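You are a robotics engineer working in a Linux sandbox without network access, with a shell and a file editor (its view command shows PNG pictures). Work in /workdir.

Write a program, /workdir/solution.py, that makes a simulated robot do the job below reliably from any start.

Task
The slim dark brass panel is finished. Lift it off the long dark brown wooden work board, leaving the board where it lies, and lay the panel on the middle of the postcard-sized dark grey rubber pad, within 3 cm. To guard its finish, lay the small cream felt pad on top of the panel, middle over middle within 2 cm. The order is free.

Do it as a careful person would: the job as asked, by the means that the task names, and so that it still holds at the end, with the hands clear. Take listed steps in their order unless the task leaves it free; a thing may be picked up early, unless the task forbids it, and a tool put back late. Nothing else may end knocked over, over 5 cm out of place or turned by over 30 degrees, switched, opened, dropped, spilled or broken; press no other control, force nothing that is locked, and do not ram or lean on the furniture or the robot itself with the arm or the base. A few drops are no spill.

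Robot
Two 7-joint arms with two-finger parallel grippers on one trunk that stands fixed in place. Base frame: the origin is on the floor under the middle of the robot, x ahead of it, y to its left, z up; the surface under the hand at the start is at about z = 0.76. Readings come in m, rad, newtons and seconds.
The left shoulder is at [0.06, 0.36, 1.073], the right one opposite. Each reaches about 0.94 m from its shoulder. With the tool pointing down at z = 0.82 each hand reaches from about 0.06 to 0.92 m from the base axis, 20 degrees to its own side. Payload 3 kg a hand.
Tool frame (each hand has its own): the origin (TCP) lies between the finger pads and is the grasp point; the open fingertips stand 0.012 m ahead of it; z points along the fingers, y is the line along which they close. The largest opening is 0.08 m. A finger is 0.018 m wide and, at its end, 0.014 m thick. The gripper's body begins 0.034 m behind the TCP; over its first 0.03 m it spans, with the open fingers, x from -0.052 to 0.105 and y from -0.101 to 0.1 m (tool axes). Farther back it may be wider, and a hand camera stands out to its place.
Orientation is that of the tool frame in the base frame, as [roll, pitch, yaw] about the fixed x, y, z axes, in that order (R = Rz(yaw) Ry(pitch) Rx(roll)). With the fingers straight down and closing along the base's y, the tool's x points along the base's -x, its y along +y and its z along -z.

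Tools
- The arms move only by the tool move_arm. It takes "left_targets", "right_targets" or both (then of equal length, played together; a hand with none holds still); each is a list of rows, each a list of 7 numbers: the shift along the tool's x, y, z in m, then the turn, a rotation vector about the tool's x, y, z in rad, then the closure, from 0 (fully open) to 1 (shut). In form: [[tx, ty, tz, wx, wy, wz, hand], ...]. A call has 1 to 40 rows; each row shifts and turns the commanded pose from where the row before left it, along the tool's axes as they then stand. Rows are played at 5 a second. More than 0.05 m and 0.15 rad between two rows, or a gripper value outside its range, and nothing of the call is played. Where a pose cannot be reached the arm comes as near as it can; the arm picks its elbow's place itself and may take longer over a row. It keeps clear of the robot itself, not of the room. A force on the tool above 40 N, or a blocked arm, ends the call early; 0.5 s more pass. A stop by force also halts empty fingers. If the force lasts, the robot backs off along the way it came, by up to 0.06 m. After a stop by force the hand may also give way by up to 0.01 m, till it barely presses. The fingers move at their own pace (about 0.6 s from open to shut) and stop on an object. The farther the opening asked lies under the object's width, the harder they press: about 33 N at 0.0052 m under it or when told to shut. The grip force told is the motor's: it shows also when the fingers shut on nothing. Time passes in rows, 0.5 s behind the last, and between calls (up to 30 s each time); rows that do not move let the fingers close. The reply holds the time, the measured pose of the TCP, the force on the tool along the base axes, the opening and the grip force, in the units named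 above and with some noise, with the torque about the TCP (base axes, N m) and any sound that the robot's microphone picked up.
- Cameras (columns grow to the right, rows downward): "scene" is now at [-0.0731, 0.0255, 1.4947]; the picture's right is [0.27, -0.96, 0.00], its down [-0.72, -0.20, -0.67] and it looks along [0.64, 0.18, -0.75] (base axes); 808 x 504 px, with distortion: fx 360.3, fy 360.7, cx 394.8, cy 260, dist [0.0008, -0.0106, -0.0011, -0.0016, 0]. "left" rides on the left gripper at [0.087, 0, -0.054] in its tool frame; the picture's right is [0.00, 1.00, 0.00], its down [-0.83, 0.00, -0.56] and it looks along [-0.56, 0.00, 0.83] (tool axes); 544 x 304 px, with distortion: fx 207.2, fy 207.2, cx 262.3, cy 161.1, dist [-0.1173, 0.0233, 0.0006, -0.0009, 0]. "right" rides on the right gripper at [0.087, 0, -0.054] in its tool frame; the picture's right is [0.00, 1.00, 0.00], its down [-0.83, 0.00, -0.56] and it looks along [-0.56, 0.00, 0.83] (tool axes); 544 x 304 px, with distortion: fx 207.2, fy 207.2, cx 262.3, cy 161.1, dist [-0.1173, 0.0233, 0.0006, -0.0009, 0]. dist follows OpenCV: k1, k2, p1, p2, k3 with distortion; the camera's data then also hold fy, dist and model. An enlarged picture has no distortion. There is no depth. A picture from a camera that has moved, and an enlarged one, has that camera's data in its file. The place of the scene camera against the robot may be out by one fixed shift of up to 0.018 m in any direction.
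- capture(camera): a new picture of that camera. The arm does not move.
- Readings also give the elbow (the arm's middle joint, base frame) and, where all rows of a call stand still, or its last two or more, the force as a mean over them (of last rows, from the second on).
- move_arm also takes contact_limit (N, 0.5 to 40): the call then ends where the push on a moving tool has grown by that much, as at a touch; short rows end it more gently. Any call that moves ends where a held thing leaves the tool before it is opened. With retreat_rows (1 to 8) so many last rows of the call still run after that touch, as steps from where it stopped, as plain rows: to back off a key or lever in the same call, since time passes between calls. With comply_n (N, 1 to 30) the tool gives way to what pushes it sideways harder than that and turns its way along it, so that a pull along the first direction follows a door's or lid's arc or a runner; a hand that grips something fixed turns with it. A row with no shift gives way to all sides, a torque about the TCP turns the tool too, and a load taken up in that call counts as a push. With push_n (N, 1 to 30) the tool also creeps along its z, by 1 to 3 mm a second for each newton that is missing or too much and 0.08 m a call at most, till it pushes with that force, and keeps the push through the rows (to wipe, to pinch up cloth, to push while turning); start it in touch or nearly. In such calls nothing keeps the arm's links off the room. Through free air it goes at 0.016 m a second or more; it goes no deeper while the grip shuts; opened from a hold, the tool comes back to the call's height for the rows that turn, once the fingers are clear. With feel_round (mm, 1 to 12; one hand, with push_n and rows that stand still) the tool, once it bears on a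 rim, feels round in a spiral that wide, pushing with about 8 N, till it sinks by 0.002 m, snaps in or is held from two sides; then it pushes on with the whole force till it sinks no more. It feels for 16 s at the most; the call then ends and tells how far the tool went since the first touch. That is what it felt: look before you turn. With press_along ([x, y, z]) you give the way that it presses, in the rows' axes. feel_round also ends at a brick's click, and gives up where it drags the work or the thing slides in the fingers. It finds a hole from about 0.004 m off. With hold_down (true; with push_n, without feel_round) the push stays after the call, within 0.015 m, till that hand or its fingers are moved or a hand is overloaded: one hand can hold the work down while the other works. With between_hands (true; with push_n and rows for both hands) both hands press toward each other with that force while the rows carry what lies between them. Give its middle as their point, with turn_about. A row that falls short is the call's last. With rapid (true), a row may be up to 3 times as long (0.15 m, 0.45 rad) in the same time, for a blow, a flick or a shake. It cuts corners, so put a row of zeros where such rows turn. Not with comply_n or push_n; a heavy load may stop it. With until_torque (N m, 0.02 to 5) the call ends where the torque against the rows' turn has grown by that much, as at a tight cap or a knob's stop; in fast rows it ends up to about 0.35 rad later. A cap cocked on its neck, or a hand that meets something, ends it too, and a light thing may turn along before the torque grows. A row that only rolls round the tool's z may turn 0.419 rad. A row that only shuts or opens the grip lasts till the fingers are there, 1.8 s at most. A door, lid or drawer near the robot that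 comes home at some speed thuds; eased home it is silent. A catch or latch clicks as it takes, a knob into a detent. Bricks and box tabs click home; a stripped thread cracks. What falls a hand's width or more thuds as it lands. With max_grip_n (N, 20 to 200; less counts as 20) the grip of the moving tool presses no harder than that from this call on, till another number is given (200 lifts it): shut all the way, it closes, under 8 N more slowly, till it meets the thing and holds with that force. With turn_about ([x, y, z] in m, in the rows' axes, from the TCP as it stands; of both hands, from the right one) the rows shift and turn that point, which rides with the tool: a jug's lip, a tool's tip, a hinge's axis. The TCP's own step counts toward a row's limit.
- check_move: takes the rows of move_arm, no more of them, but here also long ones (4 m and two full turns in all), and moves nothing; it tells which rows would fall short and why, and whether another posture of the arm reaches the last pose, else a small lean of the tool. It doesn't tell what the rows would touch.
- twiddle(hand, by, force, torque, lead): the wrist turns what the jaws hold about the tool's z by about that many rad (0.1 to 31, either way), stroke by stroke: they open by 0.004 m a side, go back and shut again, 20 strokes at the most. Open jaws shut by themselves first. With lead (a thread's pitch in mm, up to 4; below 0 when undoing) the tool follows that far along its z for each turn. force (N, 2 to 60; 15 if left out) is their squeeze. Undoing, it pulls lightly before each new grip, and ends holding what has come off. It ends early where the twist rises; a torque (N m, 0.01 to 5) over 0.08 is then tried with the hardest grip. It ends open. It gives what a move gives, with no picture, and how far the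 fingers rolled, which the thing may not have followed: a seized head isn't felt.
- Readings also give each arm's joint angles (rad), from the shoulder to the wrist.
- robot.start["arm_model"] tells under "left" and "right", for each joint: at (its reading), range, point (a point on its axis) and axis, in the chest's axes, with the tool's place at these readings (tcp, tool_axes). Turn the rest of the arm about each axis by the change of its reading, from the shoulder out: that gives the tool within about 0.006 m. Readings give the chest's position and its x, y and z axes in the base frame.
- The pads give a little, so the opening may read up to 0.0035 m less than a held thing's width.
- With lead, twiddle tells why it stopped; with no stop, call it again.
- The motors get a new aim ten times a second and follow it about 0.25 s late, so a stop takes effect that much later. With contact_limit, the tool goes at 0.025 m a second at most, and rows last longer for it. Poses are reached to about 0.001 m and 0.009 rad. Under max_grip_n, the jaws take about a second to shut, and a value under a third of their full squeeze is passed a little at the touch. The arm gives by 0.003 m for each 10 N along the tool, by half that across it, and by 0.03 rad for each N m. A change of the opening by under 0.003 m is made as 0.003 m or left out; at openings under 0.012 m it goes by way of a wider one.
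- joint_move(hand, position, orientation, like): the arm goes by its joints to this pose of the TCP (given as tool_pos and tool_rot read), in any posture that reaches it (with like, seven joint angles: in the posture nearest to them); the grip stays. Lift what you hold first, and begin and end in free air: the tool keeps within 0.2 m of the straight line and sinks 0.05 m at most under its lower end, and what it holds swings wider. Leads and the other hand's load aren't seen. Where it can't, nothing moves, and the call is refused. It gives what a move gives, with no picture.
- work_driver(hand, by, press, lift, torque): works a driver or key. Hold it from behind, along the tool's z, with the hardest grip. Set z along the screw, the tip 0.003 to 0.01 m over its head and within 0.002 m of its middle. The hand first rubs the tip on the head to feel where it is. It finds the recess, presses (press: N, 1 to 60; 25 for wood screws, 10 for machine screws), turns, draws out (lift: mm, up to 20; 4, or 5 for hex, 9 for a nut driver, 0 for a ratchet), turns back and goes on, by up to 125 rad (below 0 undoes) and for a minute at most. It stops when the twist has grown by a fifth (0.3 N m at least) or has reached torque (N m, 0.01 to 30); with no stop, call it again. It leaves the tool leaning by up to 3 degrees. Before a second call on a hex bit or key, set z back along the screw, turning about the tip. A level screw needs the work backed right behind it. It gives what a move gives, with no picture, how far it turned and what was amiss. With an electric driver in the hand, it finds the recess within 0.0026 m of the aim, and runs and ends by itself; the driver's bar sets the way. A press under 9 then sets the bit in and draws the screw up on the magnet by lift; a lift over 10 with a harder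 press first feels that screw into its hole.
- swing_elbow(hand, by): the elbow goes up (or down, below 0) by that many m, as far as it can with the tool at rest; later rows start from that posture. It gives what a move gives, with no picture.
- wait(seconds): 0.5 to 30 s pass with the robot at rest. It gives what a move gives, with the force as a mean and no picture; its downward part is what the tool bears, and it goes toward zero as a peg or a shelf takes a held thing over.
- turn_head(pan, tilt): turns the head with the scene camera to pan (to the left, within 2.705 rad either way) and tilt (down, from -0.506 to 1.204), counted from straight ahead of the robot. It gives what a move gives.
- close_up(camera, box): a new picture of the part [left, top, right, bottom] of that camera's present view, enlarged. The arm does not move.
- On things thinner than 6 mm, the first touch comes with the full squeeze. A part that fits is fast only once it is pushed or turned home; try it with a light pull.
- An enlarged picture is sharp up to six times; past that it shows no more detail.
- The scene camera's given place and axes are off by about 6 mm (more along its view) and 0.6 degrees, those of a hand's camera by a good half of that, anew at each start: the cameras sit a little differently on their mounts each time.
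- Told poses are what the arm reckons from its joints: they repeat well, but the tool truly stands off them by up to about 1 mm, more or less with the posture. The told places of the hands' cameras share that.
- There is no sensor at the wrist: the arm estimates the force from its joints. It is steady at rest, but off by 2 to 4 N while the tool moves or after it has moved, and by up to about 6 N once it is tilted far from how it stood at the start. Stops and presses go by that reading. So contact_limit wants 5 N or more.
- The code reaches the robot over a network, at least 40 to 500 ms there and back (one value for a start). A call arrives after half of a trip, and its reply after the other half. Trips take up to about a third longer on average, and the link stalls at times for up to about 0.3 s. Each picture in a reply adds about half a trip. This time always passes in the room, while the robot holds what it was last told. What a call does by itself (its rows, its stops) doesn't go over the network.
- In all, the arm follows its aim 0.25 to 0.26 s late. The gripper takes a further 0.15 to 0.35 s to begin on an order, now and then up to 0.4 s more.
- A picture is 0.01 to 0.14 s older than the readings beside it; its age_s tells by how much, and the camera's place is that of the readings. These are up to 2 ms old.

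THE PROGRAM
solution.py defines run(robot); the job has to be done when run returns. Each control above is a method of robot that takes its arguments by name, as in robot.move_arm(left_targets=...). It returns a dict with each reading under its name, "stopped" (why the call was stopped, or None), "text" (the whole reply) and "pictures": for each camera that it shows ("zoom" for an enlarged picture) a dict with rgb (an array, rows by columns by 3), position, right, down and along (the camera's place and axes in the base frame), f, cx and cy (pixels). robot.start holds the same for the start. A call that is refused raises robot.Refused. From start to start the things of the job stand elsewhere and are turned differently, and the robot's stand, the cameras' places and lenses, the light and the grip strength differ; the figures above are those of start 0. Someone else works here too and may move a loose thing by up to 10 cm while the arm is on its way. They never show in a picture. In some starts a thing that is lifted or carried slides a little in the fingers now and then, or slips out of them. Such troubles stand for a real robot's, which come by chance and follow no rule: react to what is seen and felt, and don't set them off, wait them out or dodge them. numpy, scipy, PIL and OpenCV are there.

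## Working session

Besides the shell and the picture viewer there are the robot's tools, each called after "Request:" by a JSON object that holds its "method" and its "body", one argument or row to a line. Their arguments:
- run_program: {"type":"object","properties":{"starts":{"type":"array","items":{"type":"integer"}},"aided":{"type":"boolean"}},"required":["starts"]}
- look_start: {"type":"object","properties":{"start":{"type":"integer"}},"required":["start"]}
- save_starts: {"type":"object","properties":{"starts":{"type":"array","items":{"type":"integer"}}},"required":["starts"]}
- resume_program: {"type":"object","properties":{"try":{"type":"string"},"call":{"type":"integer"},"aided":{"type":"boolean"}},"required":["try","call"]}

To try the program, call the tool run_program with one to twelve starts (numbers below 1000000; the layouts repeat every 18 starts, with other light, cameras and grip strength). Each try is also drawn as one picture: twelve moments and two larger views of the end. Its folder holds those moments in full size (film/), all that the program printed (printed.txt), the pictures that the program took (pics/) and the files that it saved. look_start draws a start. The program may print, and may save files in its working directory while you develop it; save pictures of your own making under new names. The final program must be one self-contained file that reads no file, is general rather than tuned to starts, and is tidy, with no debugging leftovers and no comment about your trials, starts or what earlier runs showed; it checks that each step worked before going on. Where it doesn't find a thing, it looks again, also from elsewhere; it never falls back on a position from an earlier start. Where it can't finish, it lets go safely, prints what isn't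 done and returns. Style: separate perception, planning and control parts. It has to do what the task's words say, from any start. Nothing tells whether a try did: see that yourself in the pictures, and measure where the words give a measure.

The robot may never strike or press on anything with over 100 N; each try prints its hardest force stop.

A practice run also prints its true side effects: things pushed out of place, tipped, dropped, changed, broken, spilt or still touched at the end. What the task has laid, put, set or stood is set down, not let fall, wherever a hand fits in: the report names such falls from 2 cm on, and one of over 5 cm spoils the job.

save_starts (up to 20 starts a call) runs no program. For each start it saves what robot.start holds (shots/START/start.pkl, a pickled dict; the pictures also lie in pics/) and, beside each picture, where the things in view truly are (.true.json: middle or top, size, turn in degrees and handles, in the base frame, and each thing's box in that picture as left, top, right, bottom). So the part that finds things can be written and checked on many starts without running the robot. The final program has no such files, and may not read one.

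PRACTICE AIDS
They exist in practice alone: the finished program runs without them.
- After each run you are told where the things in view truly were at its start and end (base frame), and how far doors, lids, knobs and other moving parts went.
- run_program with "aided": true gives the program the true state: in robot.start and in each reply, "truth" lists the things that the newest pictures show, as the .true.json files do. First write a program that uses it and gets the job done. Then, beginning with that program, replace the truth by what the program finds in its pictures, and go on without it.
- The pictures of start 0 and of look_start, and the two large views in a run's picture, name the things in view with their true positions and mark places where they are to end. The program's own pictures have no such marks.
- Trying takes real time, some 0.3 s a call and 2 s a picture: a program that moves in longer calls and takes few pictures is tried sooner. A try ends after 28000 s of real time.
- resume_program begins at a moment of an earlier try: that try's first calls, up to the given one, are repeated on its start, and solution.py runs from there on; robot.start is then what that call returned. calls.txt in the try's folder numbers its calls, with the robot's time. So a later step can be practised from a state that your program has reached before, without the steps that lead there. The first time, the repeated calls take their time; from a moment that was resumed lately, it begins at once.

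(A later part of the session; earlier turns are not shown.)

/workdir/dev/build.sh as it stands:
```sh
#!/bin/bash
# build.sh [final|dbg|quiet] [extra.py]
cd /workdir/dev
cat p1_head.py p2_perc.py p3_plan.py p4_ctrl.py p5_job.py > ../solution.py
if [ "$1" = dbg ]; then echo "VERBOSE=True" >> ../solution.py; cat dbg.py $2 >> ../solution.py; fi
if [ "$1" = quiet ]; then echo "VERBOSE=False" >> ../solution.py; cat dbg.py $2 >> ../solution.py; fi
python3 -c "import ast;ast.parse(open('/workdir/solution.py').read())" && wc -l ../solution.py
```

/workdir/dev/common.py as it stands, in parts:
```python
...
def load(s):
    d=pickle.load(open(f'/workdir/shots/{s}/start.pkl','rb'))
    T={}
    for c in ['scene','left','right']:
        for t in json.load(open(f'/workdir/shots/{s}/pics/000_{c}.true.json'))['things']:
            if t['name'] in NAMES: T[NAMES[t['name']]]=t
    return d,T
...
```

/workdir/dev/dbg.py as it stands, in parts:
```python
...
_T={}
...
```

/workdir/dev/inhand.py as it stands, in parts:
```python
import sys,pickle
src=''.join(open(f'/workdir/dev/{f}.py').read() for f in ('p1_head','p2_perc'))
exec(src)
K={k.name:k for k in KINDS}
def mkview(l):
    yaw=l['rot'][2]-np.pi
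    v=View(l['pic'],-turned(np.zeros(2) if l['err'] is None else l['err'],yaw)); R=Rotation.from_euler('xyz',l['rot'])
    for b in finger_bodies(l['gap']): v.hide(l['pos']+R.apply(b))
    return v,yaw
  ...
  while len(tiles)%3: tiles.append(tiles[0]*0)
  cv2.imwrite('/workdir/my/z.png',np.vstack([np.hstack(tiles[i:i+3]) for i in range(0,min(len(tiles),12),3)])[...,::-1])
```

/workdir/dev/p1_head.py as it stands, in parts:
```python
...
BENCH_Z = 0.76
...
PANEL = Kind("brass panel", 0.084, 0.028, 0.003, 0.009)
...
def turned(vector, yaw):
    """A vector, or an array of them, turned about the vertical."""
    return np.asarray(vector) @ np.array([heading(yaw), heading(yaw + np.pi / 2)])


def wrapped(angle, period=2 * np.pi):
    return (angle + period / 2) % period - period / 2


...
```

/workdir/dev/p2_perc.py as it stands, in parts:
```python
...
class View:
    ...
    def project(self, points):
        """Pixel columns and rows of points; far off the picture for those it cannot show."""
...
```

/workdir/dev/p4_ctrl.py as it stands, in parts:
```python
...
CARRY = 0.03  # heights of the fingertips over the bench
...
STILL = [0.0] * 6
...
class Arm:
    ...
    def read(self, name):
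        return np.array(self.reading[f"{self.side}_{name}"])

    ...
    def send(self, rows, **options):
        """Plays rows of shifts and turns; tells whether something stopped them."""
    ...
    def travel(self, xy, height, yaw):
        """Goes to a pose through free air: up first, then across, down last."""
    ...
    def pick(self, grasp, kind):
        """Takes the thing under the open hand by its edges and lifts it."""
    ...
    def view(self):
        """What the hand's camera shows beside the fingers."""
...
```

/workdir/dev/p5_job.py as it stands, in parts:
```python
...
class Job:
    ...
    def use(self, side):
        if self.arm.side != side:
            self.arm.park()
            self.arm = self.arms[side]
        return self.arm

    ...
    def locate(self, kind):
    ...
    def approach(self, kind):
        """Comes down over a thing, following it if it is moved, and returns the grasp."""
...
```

Request:
{"method": "run_program", "body": {
  "starts": [0,1,2,4,5,6,7,10],
  "aided": true
}}

```text
start 0: the program ran to its end; ended at 140 s after 81 calls; force stops 0; side effects: none; picture: runs/009_start0/film.png
truly, at the start (base frame, m): brass control plate middle [0.58, -0.022, 0.768], turned -90.0 degrees; parts pad middle [0.654, 0.433, 0.761], turned 177.0 degrees; felt pad middle [0.627, 0.13, 0.762], turned -90.0 degrees; rosewood blank middle [0.58, -0.022, 0.763], turned -90.0 degrees; guitar pick middle [0.781, 0.358, 0.761], turned 60.0 degrees; guitar pick middle [0.783, 0.484, 0.761], turned -40.0 degrees; sanding block middle [0.82, -0.152, 0.773], turned -20.0 degrees; guitar pick middle [0.809, 0.428, 0.761], turned 10.0 degrees; guitar pick middle [0.798, 0.541, 0.761], turned -90.0 degrees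; guitar jack plug middle [0.88, 0.478, 0.767], turned 177.0 degrees
truly, at the end (base frame, m): brass control plate middle [0.652, 0.44, 0.764], turned -1.0 degrees; parts pad middle [0.654, 0.434, 0.761], turned 178.0 degrees; felt pad middle [0.657, 0.446, 0.767], turned 5.0 degrees; guitar pick middle [0.783, 0.484, 0.761], turned -40.0 degrees; guitar pick middle [0.781, 0.358, 0.761], turned 60.0 degrees; guitar pick middle [0.809, 0.428, 0.761], turned 10.0 degrees; guitar pick middle [0.798, 0.541, 0.761], turned -90.0 degrees; guitar jack plug middle [0.88, 0.478, 0.767], turned 177.0 degrees; foam wax applicator middle [0.97, 0.51, 0.773]; buffing cloth middle [0.853, 0.128, 0.763], its own corners [[0.746, 0.224, 0.763], [0.754, 0.027, 0.763], [0.953, 0.035, 0.763], [0.945, 0.232, 0.763]], 100% lying open
truly, parts that move: guitar bass knob turns from 0 (shut) to 300 (open) degrees: 300 at the start, 300 to 300 on the way, 300 at the end; guitar tone knob turns from 0 (shut) to 300 (open) degrees: 300 at the start, 300 to 300 on the way, 300 at the end; guitar volume knob turns from 0 (shut) to 300 (open) degrees: 300 at the start, 300 to 300 on the way, 300 at the end
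   STOP 35.0 stopped in row 5 (left hand): the held thing left the tool; the commanded pose is now the measured one
Looking again: the thing has slipped out of the fingers.
   STOP 64.7 stopped in row 6 (left hand): the held thing left the tool; the commanded pose is now the measured one
Looking again: the thing has slipped out of the fingers.
Done: the panel lies on the middle of the rubber pad.
Done: the felt pad lies on the middle of the panel.
RESULT panel-pad [-2.  6.  3.] felt-panel [5. 6. 3.]
t 140.1 looks 22 rises [0.6, 0.1, 0.2, 0.3]

start 1: the program ran to its end; ended at 134 s after 77 calls; force stops 0; side effects: none; picture: runs/009_start1/film.png
truly, at the start (base frame, m): brass control plate middle [0.48, 0.034, 0.768], turned -90.0 degrees; parts pad middle [0.412, 0.276, 0.761], turned -54.0 degrees; felt pad middle [0.596, 0.134, 0.762], turned -90.0 degrees; sanding block middle [0.72, -0.096, 0.773], turned -20.0 degrees; rosewood blank middle [0.48, 0.034, 0.763], turned -90.0 degrees; guitar pick middle [0.681, 0.358, 0.761], turned 60.0 degrees; guitar pick middle [0.709, 0.428, 0.761], turned 10.0 degrees; guitar pick middle [0.683, 0.484, 0.761], turned -40.0 degrees; guitar pick middle [0.698, 0.541, 0.761], turned -90.0 degrees; guitar jack plug middle [0.78, 0.478, 0.767], turned 177.0 degrees; buffing cloth middle [0.753, 0.128, 0.763], its own corners [[0.646, 0.224, 0.763], [0.654, 0.028, 0.763], [0.853, 0.035, 0.763], [0.845, 0.232, 0.763]], 100% lying open; hex key middle [0.93, -0.01, 0.762], turned -80.0 degrees; brass slide middle [0.93, -0.28, 0.79], turned -90.0 degrees; foam wax applicator middle [0.87, 0.51, 0.773]
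truly, at the end (base frame, m): brass control plate middle [0.415, 0.278, 0.764], turned -53.0 degrees; parts pad middle [0.414, 0.277, 0.761], turned -53.0 degrees; felt pad middle [0.41, 0.285, 0.767], turned -49.0 degrees; rosewood blank middle [0.481, 0.034, 0.763], turned -90.0 degrees; guitar pick middle [0.681, 0.358, 0.761], turned 60.0 degrees; guitar pick middle [0.709, 0.428, 0.761], turned 10.0 degrees; guitar pick middle [0.683, 0.484, 0.761], turned -40.0 degrees; buffing cloth middle [0.753, 0.128, 0.763], its own corners [[0.646, 0.224, 0.763], [0.654, 0.028, 0.763], [0.853, 0.035, 0.763], [0.845, 0.232, 0.763]], 100% lying open; guitar pick middle [0.698, 0.541, 0.761], turned -90.0 degrees
   STOP 36.8 stopped in row 10 (left hand): the held thing left the tool; the commanded pose is now the measured one
Looking again: the thing has slipped out of the fingers.
   STOP 62.7 stopped in row 3 (left hand): the held thing left the tool; the commanded pose is now the measured one
Looking again: the thing has slipped out of the fingers.
Done: the panel lies on the middle of the rubber pad.
Done: the felt pad lies on the middle of the panel.
RESULT panel-pad [1. 1. 3.] felt-panel [-5.  7.  3.]
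t 133.6 looks 20 rises [0.3, -0.1, 0.0, 0.1]

start 2: the program ran to its end; ended at 344 s after 174 calls; force stops 1, the hardest at 40 N; side effects: none; picture: runs/009_start2/film.png
truly, at the start (base frame, m): brass control plate middle [0.58, 0.079, 0.768], turned -90.0 degrees; parts pad middle [0.661, 0.502, 0.761], turned 129.0 degrees; felt pad middle [0.454, 0.177, 0.762], turned -90.0 degrees; rosewood blank middle [0.58, 0.079, 0.763], turned -90.0 degrees; guitar pick middle [0.781, 0.408, 0.761], turned 60.0 degrees; sanding block middle [0.82, -0.051, 0.773], turned -20.0 degrees; guitar pick middle [0.783, 0.534, 0.761], turned -40.0 degrees; guitar pick middle [0.809, 0.478, 0.761], turned 10.0 degrees; guitar pick middle [0.798, 0.591, 0.761], turned -90.0 degrees; guitar jack plug middle [0.88, 0.528, 0.767], turned 177.0 degrees
truly, at the end (base frame, m): brass control plate middle [0.66, 0.503, 0.764], turned -51.0 degrees; parts pad middle [0.662, 0.502, 0.761], turned 129.0 degrees; felt pad middle [0.66, 0.502, 0.767], turned -46.0 degrees; guitar pick middle [0.783, 0.534, 0.761], turned -40.0 degrees; guitar pick middle [0.781, 0.408, 0.761], turned 60.0 degrees; guitar pick middle [0.809, 0.478, 0.761], turned 10.0 degrees; guitar pick middle [0.798, 0.591, 0.761], turned -90.0 degrees; guitar jack plug middle [0.88, 0.528, 0.767], turned 177.0 degrees; foam wax applicator middle [0.97, 0.56, 0.773]; buffing cloth middle [0.853, 0.178, 0.763], its own corners [[0.746, 0.275, 0.763], [0.754, 0.078, 0.763], [0.953, 0.085, 0.763], [0.945, 0.282, 0.763]], 100% lying open
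truly, parts that move: guitar bass knob turns from 0 (shut) to 300 (open) degrees: 300 at the start, 300 to 300 on the way, 300 at the end; guitar tone knob turns from 0 (shut) to 300 (open) degrees: 300 at the start, 300 to 300 on the way, 300 at the end; guitar volume knob turns from 0 (shut) to 300 (open) degrees: 300 at the start, 300 to 300 on the way, 300 at the end; near case catch turns from 0 (shut) to 80 (open) degrees: -0 at the start, -0 to -0 on the way, -0 at the end
   STOP 40.5 stopped in row 1 (left hand): the force on the tool passed its limit at 40 N (the readings are from after the 
   STOP 46.4 stopped in row 6 (left hand): the held thing left the tool; the commanded pose is now the measured one
Looking again: the thing has slipped out of the fingers.
Looking again: the fingers did not get the brass panel.
   STOP 189.8 stopped in row 17 (left hand): the held thing left the tool; the commanded pose is now the measured one
Looking again: the thing has slipped out of the fingers.
   STOP 223.7 stopped in row 3 (left hand): the held thing left the tool; the commanded pose is now the measured one
Looking again: the thing has slipped out of the fingers.
   STOP 293.3 stopped in row 7 (left hand): the held thing left the tool; the commanded pose is now the measured one
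Looking again: the thing has slipped out of the fingers.
Done: the panel lies on the middle of the rubber pad.
Done: the felt pad lies on the middle of the panel.
RESULT panel-pad [-2.  1.  3.] felt-panel [ 0. -1.  3.]
t 343.6 looks 53 rises [0.2, 0.2, 0.0, 0.0, 0.0, 0.0, 0.0]

start 4: the program ran to its end; ended at 80 s after 47 calls; force stops 0; side effects: none; picture: runs/009_start4/film.png
truly, at the start (base frame, m): brass control plate middle [0.626, -0.1, 0.768], turned -90.0 degrees; parts pad middle [0.643, 0.22, 0.761], turned 148.0 degrees; felt pad middle [0.513, 0.005, 0.762], turned -90.0 degrees; rosewood blank middle [0.626, -0.1, 0.763], turned -90.0 degrees; sanding block middle [0.866, -0.23, 0.773], turned -20.0 degrees; cross screwdriver middle [0.8, -0.46, 0.775], turned -82.0 degrees; buffing cloth middle [0.853, 0.178, 0.763], its own corners [[0.746, 0.274, 0.763], [0.754, 0.077, 0.763], [0.953, 0.085, 0.763], [0.945, 0.282, 0.763]], 100% lying open; guitar pick middle [0.781, 0.408, 0.761], turned 60.0 degrees
truly, at the end (base frame, m): brass control plate middle [0.646, 0.218, 0.764], turned -31.0 degrees; parts pad middle [0.643, 0.22, 0.761], turned 148.0 degrees; felt pad middle [0.645, 0.218, 0.767], turned -25.0 degrees; buffing cloth middle [0.853, 0.178, 0.763], its own corners [[0.746, 0.274, 0.763], [0.754, 0.077, 0.763], [0.953, 0.085, 0.763], [0.945, 0.282, 0.763]], 100% lying open; guitar pick middle [0.781, 0.408, 0.761], turned 60.0 degrees; guitar pick middle [0.81, 0.478, 0.761], turned 10.0 degrees; rosewood blank middle [0.625, -0.101, 0.763], turned -90.0 degrees; guitar pick middle [0.783, 0.534, 0.761], turned -40.0 degrees; guitar jack plug middle [0.88, 0.528, 0.767], turned 177.0 degrees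; guitar lead middle [1.046, 0.286, 0.812]
Done: the panel lies on the middle of the rubber pad.
Done: the felt pad lies on the middle of the panel.
RESULT panel-pad [ 3. -2.  3.] felt-panel [-1.  0.  3.]
t 80.0 looks 12 rises [0.2, 0.2]

start 5: the program ran to its end; ended at 220 s after 116 calls; force stops 0; side effects: none; picture: runs/009_start5/film.png
truly, at the start (base frame, m): brass control plate middle [0.58, -0.139, 0.768], turned -90.0 degrees; parts pad middle [0.642, 0.141, 0.761], turned 64.0 degrees; felt pad middle [0.505, 0.127, 0.762], turned -90.0 degrees; rosewood blank middle [0.58, -0.139, 0.763], turned -90.0 degrees; buffing cloth middle [0.853, 0.178, 0.763], its own corners [[0.746, 0.274, 0.763], [0.754, 0.077, 0.763], [0.953, 0.085, 0.763], [0.945, 0.282, 0.763]], 100% lying open; guitar pick middle [0.781, 0.408, 0.761], turned 60.0 degrees; sanding block middle [0.82, -0.269, 0.773], turned -20.0 degrees; guitar pick middle [0.81, 0.478, 0.761], turned 10.0 degrees
truly, at the end (base frame, m): brass control plate middle [0.649, 0.135, 0.764], turned -115.0 degrees; parts pad middle [0.642, 0.141, 0.761], turned 64.0 degrees; felt pad middle [0.65, 0.13, 0.767], turned -111.0 degrees; buffing cloth middle [0.853, 0.178, 0.763], its own corners [[0.746, 0.274, 0.763], [0.754, 0.077, 0.763], [0.953, 0.085, 0.763], [0.945, 0.282, 0.763]], 100% lying open; rosewood blank middle [0.58, -0.139, 0.763], turned -90.0 degrees; guitar pick middle [0.781, 0.408, 0.761], turned 60.0 degrees; guitar pick middle [0.81, 0.478, 0.761], turned 10.0 degrees; hex key middle [1.03, 0.04, 0.762], turned -80.0 degrees
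   STOP 42.3 stopped in row 11 (left hand): the held thing left the tool; the commanded pose is now the measured one
Looking again: the thing has slipped out of the fingers.
   STOP 90.1 stopped in row 6 (left hand): the held thing left the tool; the commanded pose is now the measured one
Looking again: the thing has slipped out of the fingers.
Looking again: the fingers did not get the brass panel.
Done: the panel lies on the middle of the rubber pad.
Done: the felt pad lies on the middle of the panel.
RESULT panel-pad [ 7. -6.  3.] felt-panel [ 1. -5.  3.]
t 219.4 looks 32 rises [0.2, 0.0, 0.4, 0.2, 0.2]

start 6: the program ran to its end; ended at 142 s after 81 calls; force stops 0; side effects: none; picture: runs/009_start6/film.png
truly, at the start (base frame, m): brass control plate middle [0.468, -0.1, 0.768], turned -90.0 degrees; parts pad middle [0.587, 0.124, 0.761], turned -81.0 degrees; felt pad middle [0.627, -0.056, 0.762], turned -90.0 degrees; sanding block middle [0.708, -0.23, 0.773], turned -20.0 degrees; rosewood blank middle [0.468, -0.1, 0.763], turned -90.0 degrees; buffing cloth middle [0.803, 0.178, 0.763], its own corners [[0.696, 0.274, 0.763], [0.704, 0.077, 0.763], [0.903, 0.085, 0.763], [0.895, 0.282, 0.763]], 100% lying open; guitar pick middle [0.731, 0.408, 0.761], turned 60.0 degrees; cross screwdriver middle [0.75, -0.46, 0.775], turned -82.0 degrees; guitar pick middle [0.76, 0.478, 0.761], turned 10.0 degrees; flat screwdriver middle [0.805, -0.46, 0.775], turned -86.0 degrees; guitar pick middle [0.733, 0.534, 0.761], turned -40.0 degrees
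truly, at the end (base frame, m): brass control plate middle [0.583, 0.123, 0.764], turned -81.0 degrees; parts pad middle [0.587, 0.124, 0.761], turned -81.0 degrees; felt pad middle [0.58, 0.133, 0.767], turned -78.0 degrees; buffing cloth middle [0.803, 0.178, 0.763], its own corners [[0.696, 0.274, 0.763], [0.704, 0.077, 0.763], [0.903, 0.085, 0.763], [0.895, 0.282, 0.763]], 100% lying open; rosewood blank middle [0.471, -0.1, 0.763], turned -90.0 degrees; guitar pick middle [0.731, 0.408, 0.761], turned 60.0 degrees; sanding block middle [0.708, -0.23, 0.773], turned -20.0 degrees; guitar pick middle [0.76, 0.478, 0.761], turned 10.0 degrees; hex key middle [0.98, 0.04, 0.762], turned -80.0 degrees
   STOP 37.7 stopped in row 10 (left hand): the held thing left the tool; the commanded pose is now the measured one
Looking again: the thing has slipped out of the fingers.
   STOP 66.1 stopped in row 3 (left hand): the held thing left the tool; the commanded pose is now the measured one
Looking again: the thing has slipped out of the fingers.
Done: the panel lies on the middle of the rubber pad.
Done: the felt pad lies on the middle of the panel.
RESULT panel-pad [-4. -1.  3.] felt-panel [-3. 10.  3.]
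t 141.5 looks 22 rises [0.2, 0.0, 0.1, 0.0]

start 7: the program ran to its end; ended at 143 s after 85 calls; force stops 0; side effects: none; picture: runs/009_start7/film.png
truly, at the start (base frame, m): brass control plate middle [0.48, -0.118, 0.768], turned -90.0 degrees; parts pad middle [0.387, 0.327, 0.761], turned -80.0 degrees; felt pad middle [0.366, -0.061, 0.762], turned -90.0 degrees; rosewood blank middle [0.48, -0.118, 0.763], turned -90.0 degrees; guitar pick middle [0.681, 0.358, 0.761], turned 60.0 degrees; sanding block middle [0.72, -0.248, 0.773], turned -20.0 degrees; guitar pick middle [0.709, 0.428, 0.761], turned 10.0 degrees; buffing cloth middle [0.753, 0.128, 0.763], its own corners [[0.646, 0.224, 0.763], [0.654, 0.028, 0.763], [0.853, 0.035, 0.763], [0.845, 0.232, 0.763]], 100% lying open; guitar pick middle [0.683, 0.484, 0.761], turned -40.0 degrees; guitar jack plug middle [0.78, 0.478, 0.767], turned 177.0 degrees; guitar pick middle [0.698, 0.541, 0.761], turned -90.0 degrees; cross screwdriver middle [0.7, -0.51, 0.775], turned -82.0 degrees; guitar lead middle [0.946, 0.236, 0.812]
truly, at the end (base frame, m): brass control plate middle [0.39, 0.327, 0.764], turned -78.0 degrees; parts pad middle [0.388, 0.327, 0.761], turned -80.0 degrees; felt pad middle [0.39, 0.33, 0.767], turned -74.0 degrees; guitar pick middle [0.681, 0.358, 0.761], turned 60.0 degrees; guitar pick middle [0.683, 0.484, 0.761], turned -40.0 degrees; guitar pick middle [0.709, 0.428, 0.761], turned 10.0 degrees; guitar pick middle [0.698, 0.541, 0.761], turned -90.0 degrees
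   STOP 42.1 stopped in row 12 (left hand): the held thing left the tool; the commanded pose is now the measured one
Looking again: the thing has slipped out of the fingers.
   STOP 71.8 stopped in row 10 (left hand): the held thing left the tool; the commanded pose is now the measured one
Looking again: the thing has slipped out of the fingers.
Done: the panel lies on the middle of the rubber pad.
Done: the felt pad lies on the middle of the panel.
RESULT panel-pad [2. 0. 3.] felt-panel [0. 3. 3.]
t 142.9 looks 23 rises [0.3, 0.0, 0.2, 0.1]

start 10: the program ran to its end; ended at 117 s after 63 calls; force stops 0; side effects: none; picture: runs/009_start10/film.png
truly, at the start (base frame, m): brass control plate middle [0.58, -0.1, 0.768], turned -90.0 degrees; parts pad middle [0.608, 0.151, 0.761], turned 72.0 degrees; felt pad middle [0.52, 0.115, 0.762], turned -90.0 degrees; rosewood blank middle [0.58, -0.1, 0.763], turned -90.0 degrees; buffing cloth middle [0.803, 0.178, 0.763], its own corners [[0.696, 0.275, 0.763], [0.704, 0.078, 0.763], [0.903, 0.085, 0.763], [0.895, 0.282, 0.763]], 100% lying open; guitar pick middle [0.731, 0.408, 0.761], turned 60.0 degrees; guitar pick middle [0.759, 0.478, 0.761], turned 10.0 degrees; sanding block middle [0.82, -0.23, 0.773], turned -20.0 degrees; guitar pick middle [0.733, 0.534, 0.761], turned -40.0 degrees; cross screwdriver middle [0.75, -0.46, 0.775], turned -82.0 degrees
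truly, at the end (base frame, m): brass control plate middle [0.608, 0.148, 0.764], turned -108.0 degrees; parts pad middle [0.607, 0.151, 0.761], turned 72.0 degrees; felt pad middle [0.61, 0.151, 0.767], turned -103.0 degrees; buffing cloth middle [0.803, 0.178, 0.763], its own corners [[0.696, 0.275, 0.763], [0.704, 0.078, 0.763], [0.903, 0.085, 0.763], [0.895, 0.282, 0.763]], 100% lying open; rosewood blank middle [0.579, -0.1, 0.763], turned -90.0 degrees; guitar pick middle [0.731, 0.408, 0.761], turned 60.0 degrees; guitar pick middle [0.759, 0.478, 0.761], turned 10.0 degrees; guitar lead middle [0.996, 0.286, 0.812]; hex key middle [0.98, 0.04, 0.762], turned -80.0 degrees; guitar pick middle [0.733, 0.534, 0.761], turned -40.0 degrees
   STOP 74.2 stopped in row 4 (left hand): the held thing left the tool; the commanded pose is now the measured one
Looking again: the thing has slipped out of the fingers.
Done: the panel lies on the middle of the rubber pad.
Done: the felt pad lies on the middle of the panel.
RESULT panel-pad [ 1. -3.  3.] felt-panel [2. 3. 3.]
t 116.5 looks 16 rises [0.2, -0.1, 0.1]
```

```bash
cd /workdir; cat > dev/x_hold.py <<'E'

def _state(job,tag):
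    a=job.arm; a.view(); t=_T[PANEL]; c=np.array(t['centre'])
    o=turned(c[:2]-a.xy,-a.yaw)*1e3
    print(f"{tag} t{a.reading['time']} along {o[0]:.0f} dz {(c[2]-0.0015-BENCH_Z-a.height)*1e3:.1f} tilt {t['tilt']} gap {a.read('finger_gap')} F {a.read('finger_force')}")
def _run(robot):
    job=Job(robot)
    job.locate(PANEL); arm=job.use('left'); g=job.approach(PANEL); arm.pick(g,PANEL); _state(job,'lifted')
    try:
        for i in range(3):
            arm.send([STILL]*15); _state(job,'still')
        p=arm.xy
        for i in range(10):
            arm.travel(p+[0,0.05*((i%10)+1 if i<5 else 9-i)],CARRY,arm.yaw); _state(job,'short')
        for i in range(4):
            arm.travel(p+[0,0.3*((i+1)%2)],CARRY,arm.yaw); _state(job,'long')
    except Setback as e: print(e); _state(job,'fell')
E
dev/build.sh quiet x_hold.py
```

```text
984 ../solution.py
```

Request:
{"method": "run_program", "body": {
  "starts": [1,4,6],
  "aided": true
}}

```text
start 1: the program ran to its end; ended at 51 s after 34 calls; force stops 0; side effects: none; picture: runs/010_start1/film.png
truly, at the start (base frame, m): brass control plate middle [0.48, 0.034, 0.768], turned -90.0 degrees; parts pad middle [0.412, 0.276, 0.761], turned -54.0 degrees; felt pad middle [0.596, 0.134, 0.762], turned -90.0 degrees; sanding block middle [0.72, -0.096, 0.773], turned -20.0 degrees; rosewood blank middle [0.48, 0.034, 0.763], turned -90.0 degrees; guitar pick middle [0.681, 0.358, 0.761], turned 60.0 degrees; guitar pick middle [0.709, 0.428, 0.761], turned 10.0 degrees; guitar pick middle [0.683, 0.484, 0.761], turned -40.0 degrees; guitar pick middle [0.698, 0.541, 0.761], turned -90.0 degrees; guitar jack plug middle [0.78, 0.478, 0.767], turned 177.0 degrees; buffing cloth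 middle [0.753, 0.128, 0.763], its own corners [[0.646, 0.224, 0.763], [0.654, 0.028, 0.763], [0.853, 0.035, 0.763], [0.845, 0.232, 0.763]], 100% lying open; hex key middle [0.93, -0.01, 0.762], turned -80.0 degrees; brass slide middle [0.93, -0.28, 0.79], turned -90.0 degrees; foam wax applicator middle [0.87, 0.51, 0.773]
truly, at the end (base frame, m): brass control plate middle [0.479, 0.206, 0.763], turned -92.0 degrees; parts pad middle [0.412, 0.276, 0.761], turned -54.0 degrees; felt pad middle [0.596, 0.134, 0.762], turned -90.0 degrees; rosewood blank middle [0.481, 0.034, 0.763], turned -90.0 degrees; guitar pick middle [0.681, 0.358, 0.761], turned 60.0 degrees; buffing cloth middle [0.753, 0.128, 0.763], its own corners [[0.646, 0.224, 0.763], [0.654, 0.028, 0.763], [0.853, 0.035, 0.763], [0.845, 0.232, 0.763]], 100% lying open; guitar pick middle [0.709, 0.428, 0.761], turned 10.0 degrees; guitar pick middle [0.683, 0.484, 0.761], turned -40.0 degrees; guitar pick middle [0.698, 0.541, 0.761], turned -90.0 degrees; guitar jack plug middle [0.78, 0.478, 0.767], turned 177.0 degrees; sanding block middle [0.72, -0.096, 0.773], turned -20.0 degrees
lifted t32.5 along 1 dz 0.6 tilt 0 gap 0.0269 F 36.1
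still t36.4 along 2 dz 0.3 tilt 0 gap 0.0269 F 36.2
still t40.4 along 2 dz 0.3 tilt 0 gap 0.0269 F 35.8
still t44.3 along 2 dz 0.3 tilt 0 gap 0.0269 F 35.7
short t46.1 along 2 dz 0.1 tilt 0 gap 0.0269 F 36.6
short t47.9 along 1 dz 0.3 tilt 0 gap 0.0269 F 35.9
short t49.5 along 1 dz -0.4 tilt 0 gap 0.0269 F 35.9
   STOP 51.1 stopped in row 4 (left hand): the held thing left the tool; the commanded pose is now the measured one
the thing has slipped out of the fingers
fell t51.1 along 26 dz -28.4 tilt 3 gap 0.0 F 27.6
RESULT panel-pad [ 67. -70.   2.] felt-panel [117. -72.  -1.]
t 51.1 looks 12 rises [0.3]

start 4: the program ran to its end; ended at 75 s after 54 calls; force stops 0; side effects: jack plate is still touched; picture: runs/010_start4/film.png
truly, at the start (base frame, m): brass control plate middle [0.626, -0.1, 0.768], turned -90.0 degrees; parts pad middle [0.643, 0.22, 0.761], turned 148.0 degrees; felt pad middle [0.513, 0.005, 0.762], turned -90.0 degrees; rosewood blank middle [0.626, -0.1, 0.763], turned -90.0 degrees; sanding block middle [0.866, -0.23, 0.773], turned -20.0 degrees; cross screwdriver middle [0.8, -0.46, 0.775], turned -82.0 degrees; buffing cloth middle [0.853, 0.178, 0.763], its own corners [[0.746, 0.274, 0.763], [0.754, 0.077, 0.763], [0.953, 0.085, 0.763], [0.945, 0.282, 0.763]], 100% lying open; guitar pick middle [0.781, 0.408, 0.761], turned 60.0 degrees
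truly, at the end (base frame, m): brass control plate middle [0.625, -0.1, 0.791], turned -91.0 degrees; parts pad middle [0.643, 0.22, 0.761], turned 148.0 degrees; felt pad middle [0.513, 0.005, 0.762], turned -90.0 degrees; rosewood blank middle [0.625, -0.1, 0.763], turned -90.0 degrees; sanding block middle [0.866, -0.23, 0.773], turned -20.0 degrees; buffing cloth middle [0.853, 0.178, 0.763], its own corners [[0.746, 0.274, 0.763], [0.754, 0.077, 0.763], [0.953, 0.085, 0.763], [0.945, 0.282, 0.763]], 100% lying open; cross screwdriver middle [0.8, -0.46, 0.775], turned -82.0 degrees; flat screwdriver middle [0.855, -0.46, 0.775], turned -86.0 degrees; hex key middle [1.03, 0.04, 0.762], turned -80.0 degrees; brass slide middle [1.03, -0.23, 0.79], turned -90.0 degrees
lifted t32.5 along -0 dz -0.2 tilt 0 gap 0.027 F 35.5
still t36.3 along -0 dz -0.9 tilt 0 gap 0.027 F 36.1
still t40.1 along -0 dz -0.9 tilt 0 gap 0.027 F 36.2
still t44.0 along -0 dz -0.9 tilt 0 gap 0.027 F 35.9
short t45.4 along -0 dz -0.3 tilt 1 gap 0.027 F 36.6
short t47.2 along -0 dz -0.3 tilt 1 gap 0.027 F 36.3
short t48.8 along -0 dz -0.1 tilt 0 gap 0.027 F 36.0
short t50.6 along 0 dz -1.2 tilt 0 gap 0.027 F 35.8
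short t52.0 along 0 dz -0.5 tilt 1 gap 0.027 F 36.1
short t53.4 along -0 dz -0.2 tilt 1 gap 0.027 F 36.0
short t55.1 along -0 dz -0.7 tilt 1 gap 0.027 F 36.2
short t56.5 along 0 dz -0.5 tilt 0 gap 0.027 F 35.7
short t58.1 along 0 dz -0.7 tilt 1 gap 0.027 F 35.9
short t59.8 along -0 dz -0.9 tilt 0 gap 0.027 F 36.3
long t63.5 along 1 dz -0.7 tilt 0 gap 0.027 F 35.7
long t67.1 along -0 dz -1.0 tilt 1 gap 0.027 F 35.8
long t70.7 along 1 dz -0.6 tilt 0 gap 0.027 F 35.7
long t74.3 along -0 dz -0.5 tilt 1 gap 0.027 F 36.1
RESULT panel-pad [ -18. -320.   30.] felt-panel [-112.  105.  -29.]
t 74.3 looks 22 rises [0.3]

start 6: the program ran to its end; ended at 61 s after 42 calls; force stops 0; side effects: none; picture: runs/010_start6/film.png
truly, at the start (base frame, m): brass control plate middle [0.468, -0.1, 0.768], turned -90.0 degrees; parts pad middle [0.587, 0.124, 0.761], turned -81.0 degrees; felt pad middle [0.627, -0.056, 0.762], turned -90.0 degrees; sanding block middle [0.708, -0.23, 0.773], turned -20.0 degrees; rosewood blank middle [0.468, -0.1, 0.763], turned -90.0 degrees; buffing cloth middle [0.803, 0.178, 0.763], its own corners [[0.696, 0.274, 0.763], [0.704, 0.077, 0.763], [0.903, 0.085, 0.763], [0.895, 0.282, 0.763]], 100% lying open; guitar pick middle [0.731, 0.408, 0.761], turned 60.0 degrees; cross screwdriver middle [0.75, -0.46, 0.775], turned -82.0 degrees; guitar pick middle [0.76, 0.478, 0.761], turned 10.0 degrees; flat screwdriver middle [0.805, -0.46, 0.775], turned -86.0 degrees; guitar pick middle [0.733, 0.534, 0.761], turned -40.0 degrees
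truly, at the end (base frame, m): brass control plate middle [0.471, 0.024, 0.766], turned -86.0 degrees; parts pad middle [0.587, 0.124, 0.761], turned -81.0 degrees; felt pad middle [0.627, -0.056, 0.762], turned -90.0 degrees; rosewood blank middle [0.469, -0.1, 0.763], turned -90.0 degrees; sanding block middle [0.708, -0.23, 0.773], turned -20.0 degrees; buffing cloth middle [0.803, 0.178, 0.763], its own corners [[0.696, 0.274, 0.763], [0.704, 0.077, 0.763], [0.903, 0.085, 0.763], [0.895, 0.282, 0.763]], 100% lying open
lifted t34.3 along -1 dz -0.5 tilt 1 gap 0.0271 F 23.4
still t38.3 along -1 dz -0.4 tilt 1 gap 0.0271 F 22.7
still t42.4 along -1 dz -0.4 tilt 1 gap 0.0271 F 23.0
still t46.4 along -1 dz -0.4 tilt 1 gap 0.0271 F 22.8
short t48.2 along -1 dz -1.2 tilt 1 gap 0.0271 F 23.5
short t49.8 along -1 dz -1.0 tilt 0 gap 0.0271 F 23.2
short t51.5 along -2 dz -0.6 tilt 1 gap 0.0271 F 23.4
short t53.3 along -0 dz -1.1 tilt 0 gap 0.0271 F 23.3
short t55.3 along -1 dz -1.0 tilt 1 gap 0.0271 F 23.0
short t57.0 along -1 dz -1.0 tilt 0 gap 0.0271 F 23.0
short t59.0 along -1 dz -0.9 tilt 1 gap 0.0271 F 22.4
   STOP 60.5 stopped in row 3 (left hand): the held thing left the tool; the commanded pose is now the measured one
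the thing has slipped out of the fingers
fell t60.5 along -22 dz -25.8 tilt 6 gap 0.0172 F 0.1
RESULT panel-pad [-116. -100.    5.] felt-panel [156. -80.  -4.]
t 60.5 looks 16 rises [0.5]
```

```bash
cd /workdir; cat > dev/show.py <<'E'
import sys; sys.path.insert(0,'/workdir/dev')
from inhand import *
L=pickle.load(open(f'/workdir/runs/{sys.argv[1]}/log.pkl','rb'))
sel=[int(a) for a in sys.argv[2:]]
if not sel:
  for i,l in enumerate(L):
    s=''
    for n,(xy,yaw,b) in l.get('seen',{}).items():
        tr=l['T'].get(n); s+=f" {n.split()[-2][:2]}({xy[0]:.3f},{xy[1]:.3f},{np.degrees(wrapped(yaw,np.pi)):.0f},b{b*1e3:.0f}"+(f" e{np.linalg.norm(xy-tr['centre'][:2])*1e3:.0f} t{tr['tilt']})" if tr else ')')
    print(i,l['hand'][0],np.round(l['pos'],2),'H' if l['held'] else '',s)
else:
  tiles=[]
  for i in sel:
    l=L[i]; v,yaw=mkview(l); im=l['pic']['rgb'].copy()
    for n,(xy,y,b) in l.get('seen',{}).items():
        k=K[n]; c=xy+turned(np.array([[1,1],[1,-1],[-1,-1],[-1,1]])*[k.length/2,k.width/2],y)
        cv2.polylines(im,[np.stack(v.project(np.c_[c,np.full(4,BENCH_Z+b+k.thickness)]),-1).astype(np.int32)],True,(0,255,0),1)
    cv2.putText(im,str(i),(5,20),0,0.7,(255,255,255),2); tiles.append(im)
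  w=3 if len(tiles)>4 else 2
  while len(tiles)%w: tiles.append(tiles[0]*0)
  cv2.imwrite('/workdir/my/z.png',np.vstack([np.hstack(tiles[i:i+w]) for i in range(0,len(tiles),w)])[...,::-1])
E
python3 dev/show.py 009_start2 | head -32; python3 dev/show.py 009_start5 | head -26
```

```text
0 l [0.56 0.49 0.96]   ru(0.656,0.496,-52,b0 e8 t0)
1 l [0.36 0.22 0.96]   wo(0.569,0.081,89,b0 e11 t0) fe(0.446,0.176,85,b0 e8 t0)
2 l [0.49 0.12 0.96]   wo(0.571,0.082,89,b0 e9 t0) br(0.572,0.078,90,b7 e8 t0) fe(0.446,0.177,85,b0 e8 t0)
3 l [0.57 0.08 0.86]   wo(0.574,0.076,-90,b0 e7 t0) br(0.575,0.076,89,b7 e6 t0)
4 l [0.58 0.08 0.86]   wo(0.575,0.087,89,b0 e9 t0) br(0.575,0.085,90,b7 e8 t0) fe(0.448,0.186,84,b0 e11 t0)
5 l [0.57 0.08 0.81]   wo(0.580,0.081,90,b0 e2 t0) br(0.580,0.080,90,b7 e1 t0)
6 l [0.56 0.48 0.96]   ru(0.659,0.502,-52,b0 e2 t0)
7 l [0.36 0.22 0.96]   wo(0.575,0.083,89,b0 e6 t0) fe(0.452,0.178,85,b0 e3 t0)
8 l [0.52 0.23 0.96]   wo(0.577,0.081,89,b0 e4 t0) fe(0.451,0.178,85,b0 e3 t0)
9 l [0.57 0.21 0.86]   wo(0.578,0.080,89,b0 e2 t0) fe(0.451,0.178,84,b0 e4 t0)
10 r [ 0.36 -0.39  0.96]  
11 r [ 0.61 -0.39  0.96]  
12 r [ 0.37 -0.19  0.96]  
13 r [ 0.61 -0.18  0.96]  
14 r [0.39 0.03 0.96]   fe(0.456,0.175,85,b0 e3 t0)
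15 l [0.61 0.14 0.96]   wo(0.577,0.082,89,b0 e4 t0) br(0.611,0.157,-85,b0 e3 t19)
16 l [0.61 0.16 0.86]   wo(0.574,0.074,90,b0 e7 t0) br(0.609,0.153,-86,b0 e4 t19)
17 l [0.61 0.15 0.86]   wo(0.573,0.086,88,b0 e10 t0) br(0.605,0.159,-86,b0 e8 t19) fe(0.446,0.183,86,b0 e10 t0)
18 l [0.61 0.16 0.81]   wo(0.576,0.084,87,b0 e6 t0) br(0.611,0.155,-86,b0 e1 t19) fe(0.450,0.181,84,b0 e6 t0)
19 l [0.57 0.48 0.96]   ru(0.657,0.502,-52,b0 e4 t0)
20 l [0.36 0.22 0.96]   wo(0.573,0.084,87,b0 e8 t0) fe(0.450,0.180,85,b0 e5 t0)
21 l [0.52 0.19 0.96]   wo(0.575,0.083,89,b0 e7 t0) br(0.629,0.158,-88,b0 e4 t0) fe(0.449,0.179,85,b0 e5 t0)
22 l [0.63 0.16 0.86]   wo(0.574,0.076,89,b0 e7 t0) br(0.628,0.152,-88,b0 e6 t0)
23 l [0.63 0.15 0.86]   wo(0.574,0.086,89,b0 e10 t0) br(0.628,0.162,-89,b0 e8 t0)
24 l [0.63 0.16 0.81]   br(0.633,0.156,-89,b0 e0 t0)
25 l [0.63 0.16 0.81]   br(0.633,0.156,-89,b0 e0 t0)
26 l [0.66 0.16 0.85]   wo(0.580,0.081,90,b0 e2 t0) br(0.661,0.157,-89,b0 e1 t0)
27 l [0.66 0.16 0.86]   wo(0.574,0.076,89,b0 e7 t0) br(0.656,0.152,-88,b0 e6 t0)
28 l [0.66 0.15 0.86]   wo(0.575,0.086,-90,b0 e9 t0) br(0.656,0.162,-89,b0 e8 t0)
29 l [0.66 0.16 0.81]   br(0.661,0.156,-89,b0 e0 t0)
30 l [0.66 0.16 0.81]   br(0.661,0.157,-89,b0 e1 t0)
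31 l [0.56 0.48 0.96]   ru(0.660,0.502,-52,b0 e1 t0) br(0.676,0.488,-58,b2 e2 t0)
0 l [0.55 0.16 0.96]   ru(0.638,0.145,63,b0 e5 t0) fe(0.503,0.132,85,b0 e5 t0)
1 l [ 0.52 -0.08  0.96]   wo(0.577,-0.133,89,b0 e7 t0) br(0.577,-0.134,90,b7 e5 t0)
2 l [ 0.58 -0.13  0.86]   wo(0.575,-0.135,89,b0 e6 t0) br(0.574,-0.138,90,b7 e6 t0)
3 l [ 0.57 -0.14  0.86]   wo(0.581,-0.127,89,b0 e12 t0) br(0.581,-0.135,90,b7 e4 t0)
4 l [ 0.58 -0.13  0.81]   wo(0.577,-0.128,88,b0 e11 t0) br(0.579,-0.138,90,b7 e2 t0)
5 l [0.55 0.18 0.96]   ru(0.642,0.138,65,b0 e3 t0) fe(0.507,0.128,85,b0 e2 t0)
6 l [0.57 0.11 0.96]   ru(0.642,0.137,65,b0 e4 t0) wo(0.580,-0.129,89,b0 e10 t0) fe(0.508,0.127,86,b0 e3 t0)
7 l [0.62 0.09 0.86]   ru(0.642,0.136,65,b0 e5 t0)
8 l [0.57 0.07 0.96]   ru(0.643,0.136,65,b0 e5 t0) wo(0.580,-0.131,90,b0 e8 t0) br(0.648,0.038,71,b0 e1 t3) fe(0.507,0.125,86,b0 e3 t0)
9 l [0.65 0.04 0.86]   ru(0.640,0.138,65,b0 e4 t0) br(0.645,0.042,69,b0 e5 t3)
10 l [0.64 0.04 0.86]   ru(0.648,0.144,66,b0 e7 t0) br(0.650,0.042,71,b0 e5 t3) fe(0.514,0.127,85,b0 e9 t0)
11 l [0.65 0.04 0.81]   ru(0.648,0.140,66,b0 e6 t0) br(0.649,0.039,71,b0 e2 t3) fe(0.515,0.128,87,b0 e10 t0)
12 l [0.56 0.17 0.96]   ru(0.645,0.141,63,b0 e3 t0) fe(0.508,0.130,86,b0 e4 t0)
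13 l [0.61 0.17 0.96]   ru(0.646,0.140,63,b0 e4 t0) br(0.698,0.144,65,b0 e2 t8) fe(0.510,0.130,86,b0 e5 t0)
14 l [0.7  0.14 0.86]   ru(0.642,0.142,63,b0 e1 t0) br(0.693,0.146,65,b2 e6 t8)
15 l [0.69 0.15 0.86]   ru(0.647,0.140,62,b0 e5 t0) br(0.700,0.147,65,b2 e5 t8)
16 l [0.7  0.15 0.81]   ru(0.644,0.139,60,b0 e3 t0) br(0.697,0.146,64,b2 e4 t8)
17 l [0.56 0.17 0.96]   ru(0.641,0.140,63,b0 e2 t0) br(0.711,0.135,64,b0 e3 t0) fe(0.506,0.128,85,b0 e2 t0)
18 l [0.71 0.13 0.86]   ru(0.639,0.148,64,b0 e7 t0) br(0.711,0.139,63,b0 e5 t0)
19 l [0.71 0.14 0.86]   ru(0.645,0.141,63,b0 e3 t0) br(0.717,0.139,64,b0 e5 t0)
20 l [0.72 0.14 0.81]   ru(0.642,0.140,63,b0 e1 t0) br(0.713,0.139,64,b0 e4 t0)
21 l [0.71 0.08 0.85]   ru(0.648,0.146,63,b0 e8 t0) br(0.714,0.078,64,b0 e3 t0)
22 l [0.71 0.08 0.86]   ru(0.638,0.142,64,b0 e4 t0) br(0.711,0.079,63,b0 e5 t0)
23 l [0.71 0.08 0.86]   ru(0.653,0.147,63,b0 e12 t0) br(0.718,0.079,64,b0 e5 t0)
24 l [0.72 0.08 0.81]   ru(0.652,0.144,68,b0 e10 t0) br(0.715,0.074,64,b0 e1 t0)
25 l [0.7  0.14 0.8 ] H  ru(0.648,0.133,65,b0 e10 t0)
```

```bash
cd /workdir; python3 dev/show.py 009_start2 8 9 15 18 25 26; cp my/z.png my/z1.png;  python3 dev/show.py 009_start5 6 7 8 16 20 21
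```

```text
(no output)
```

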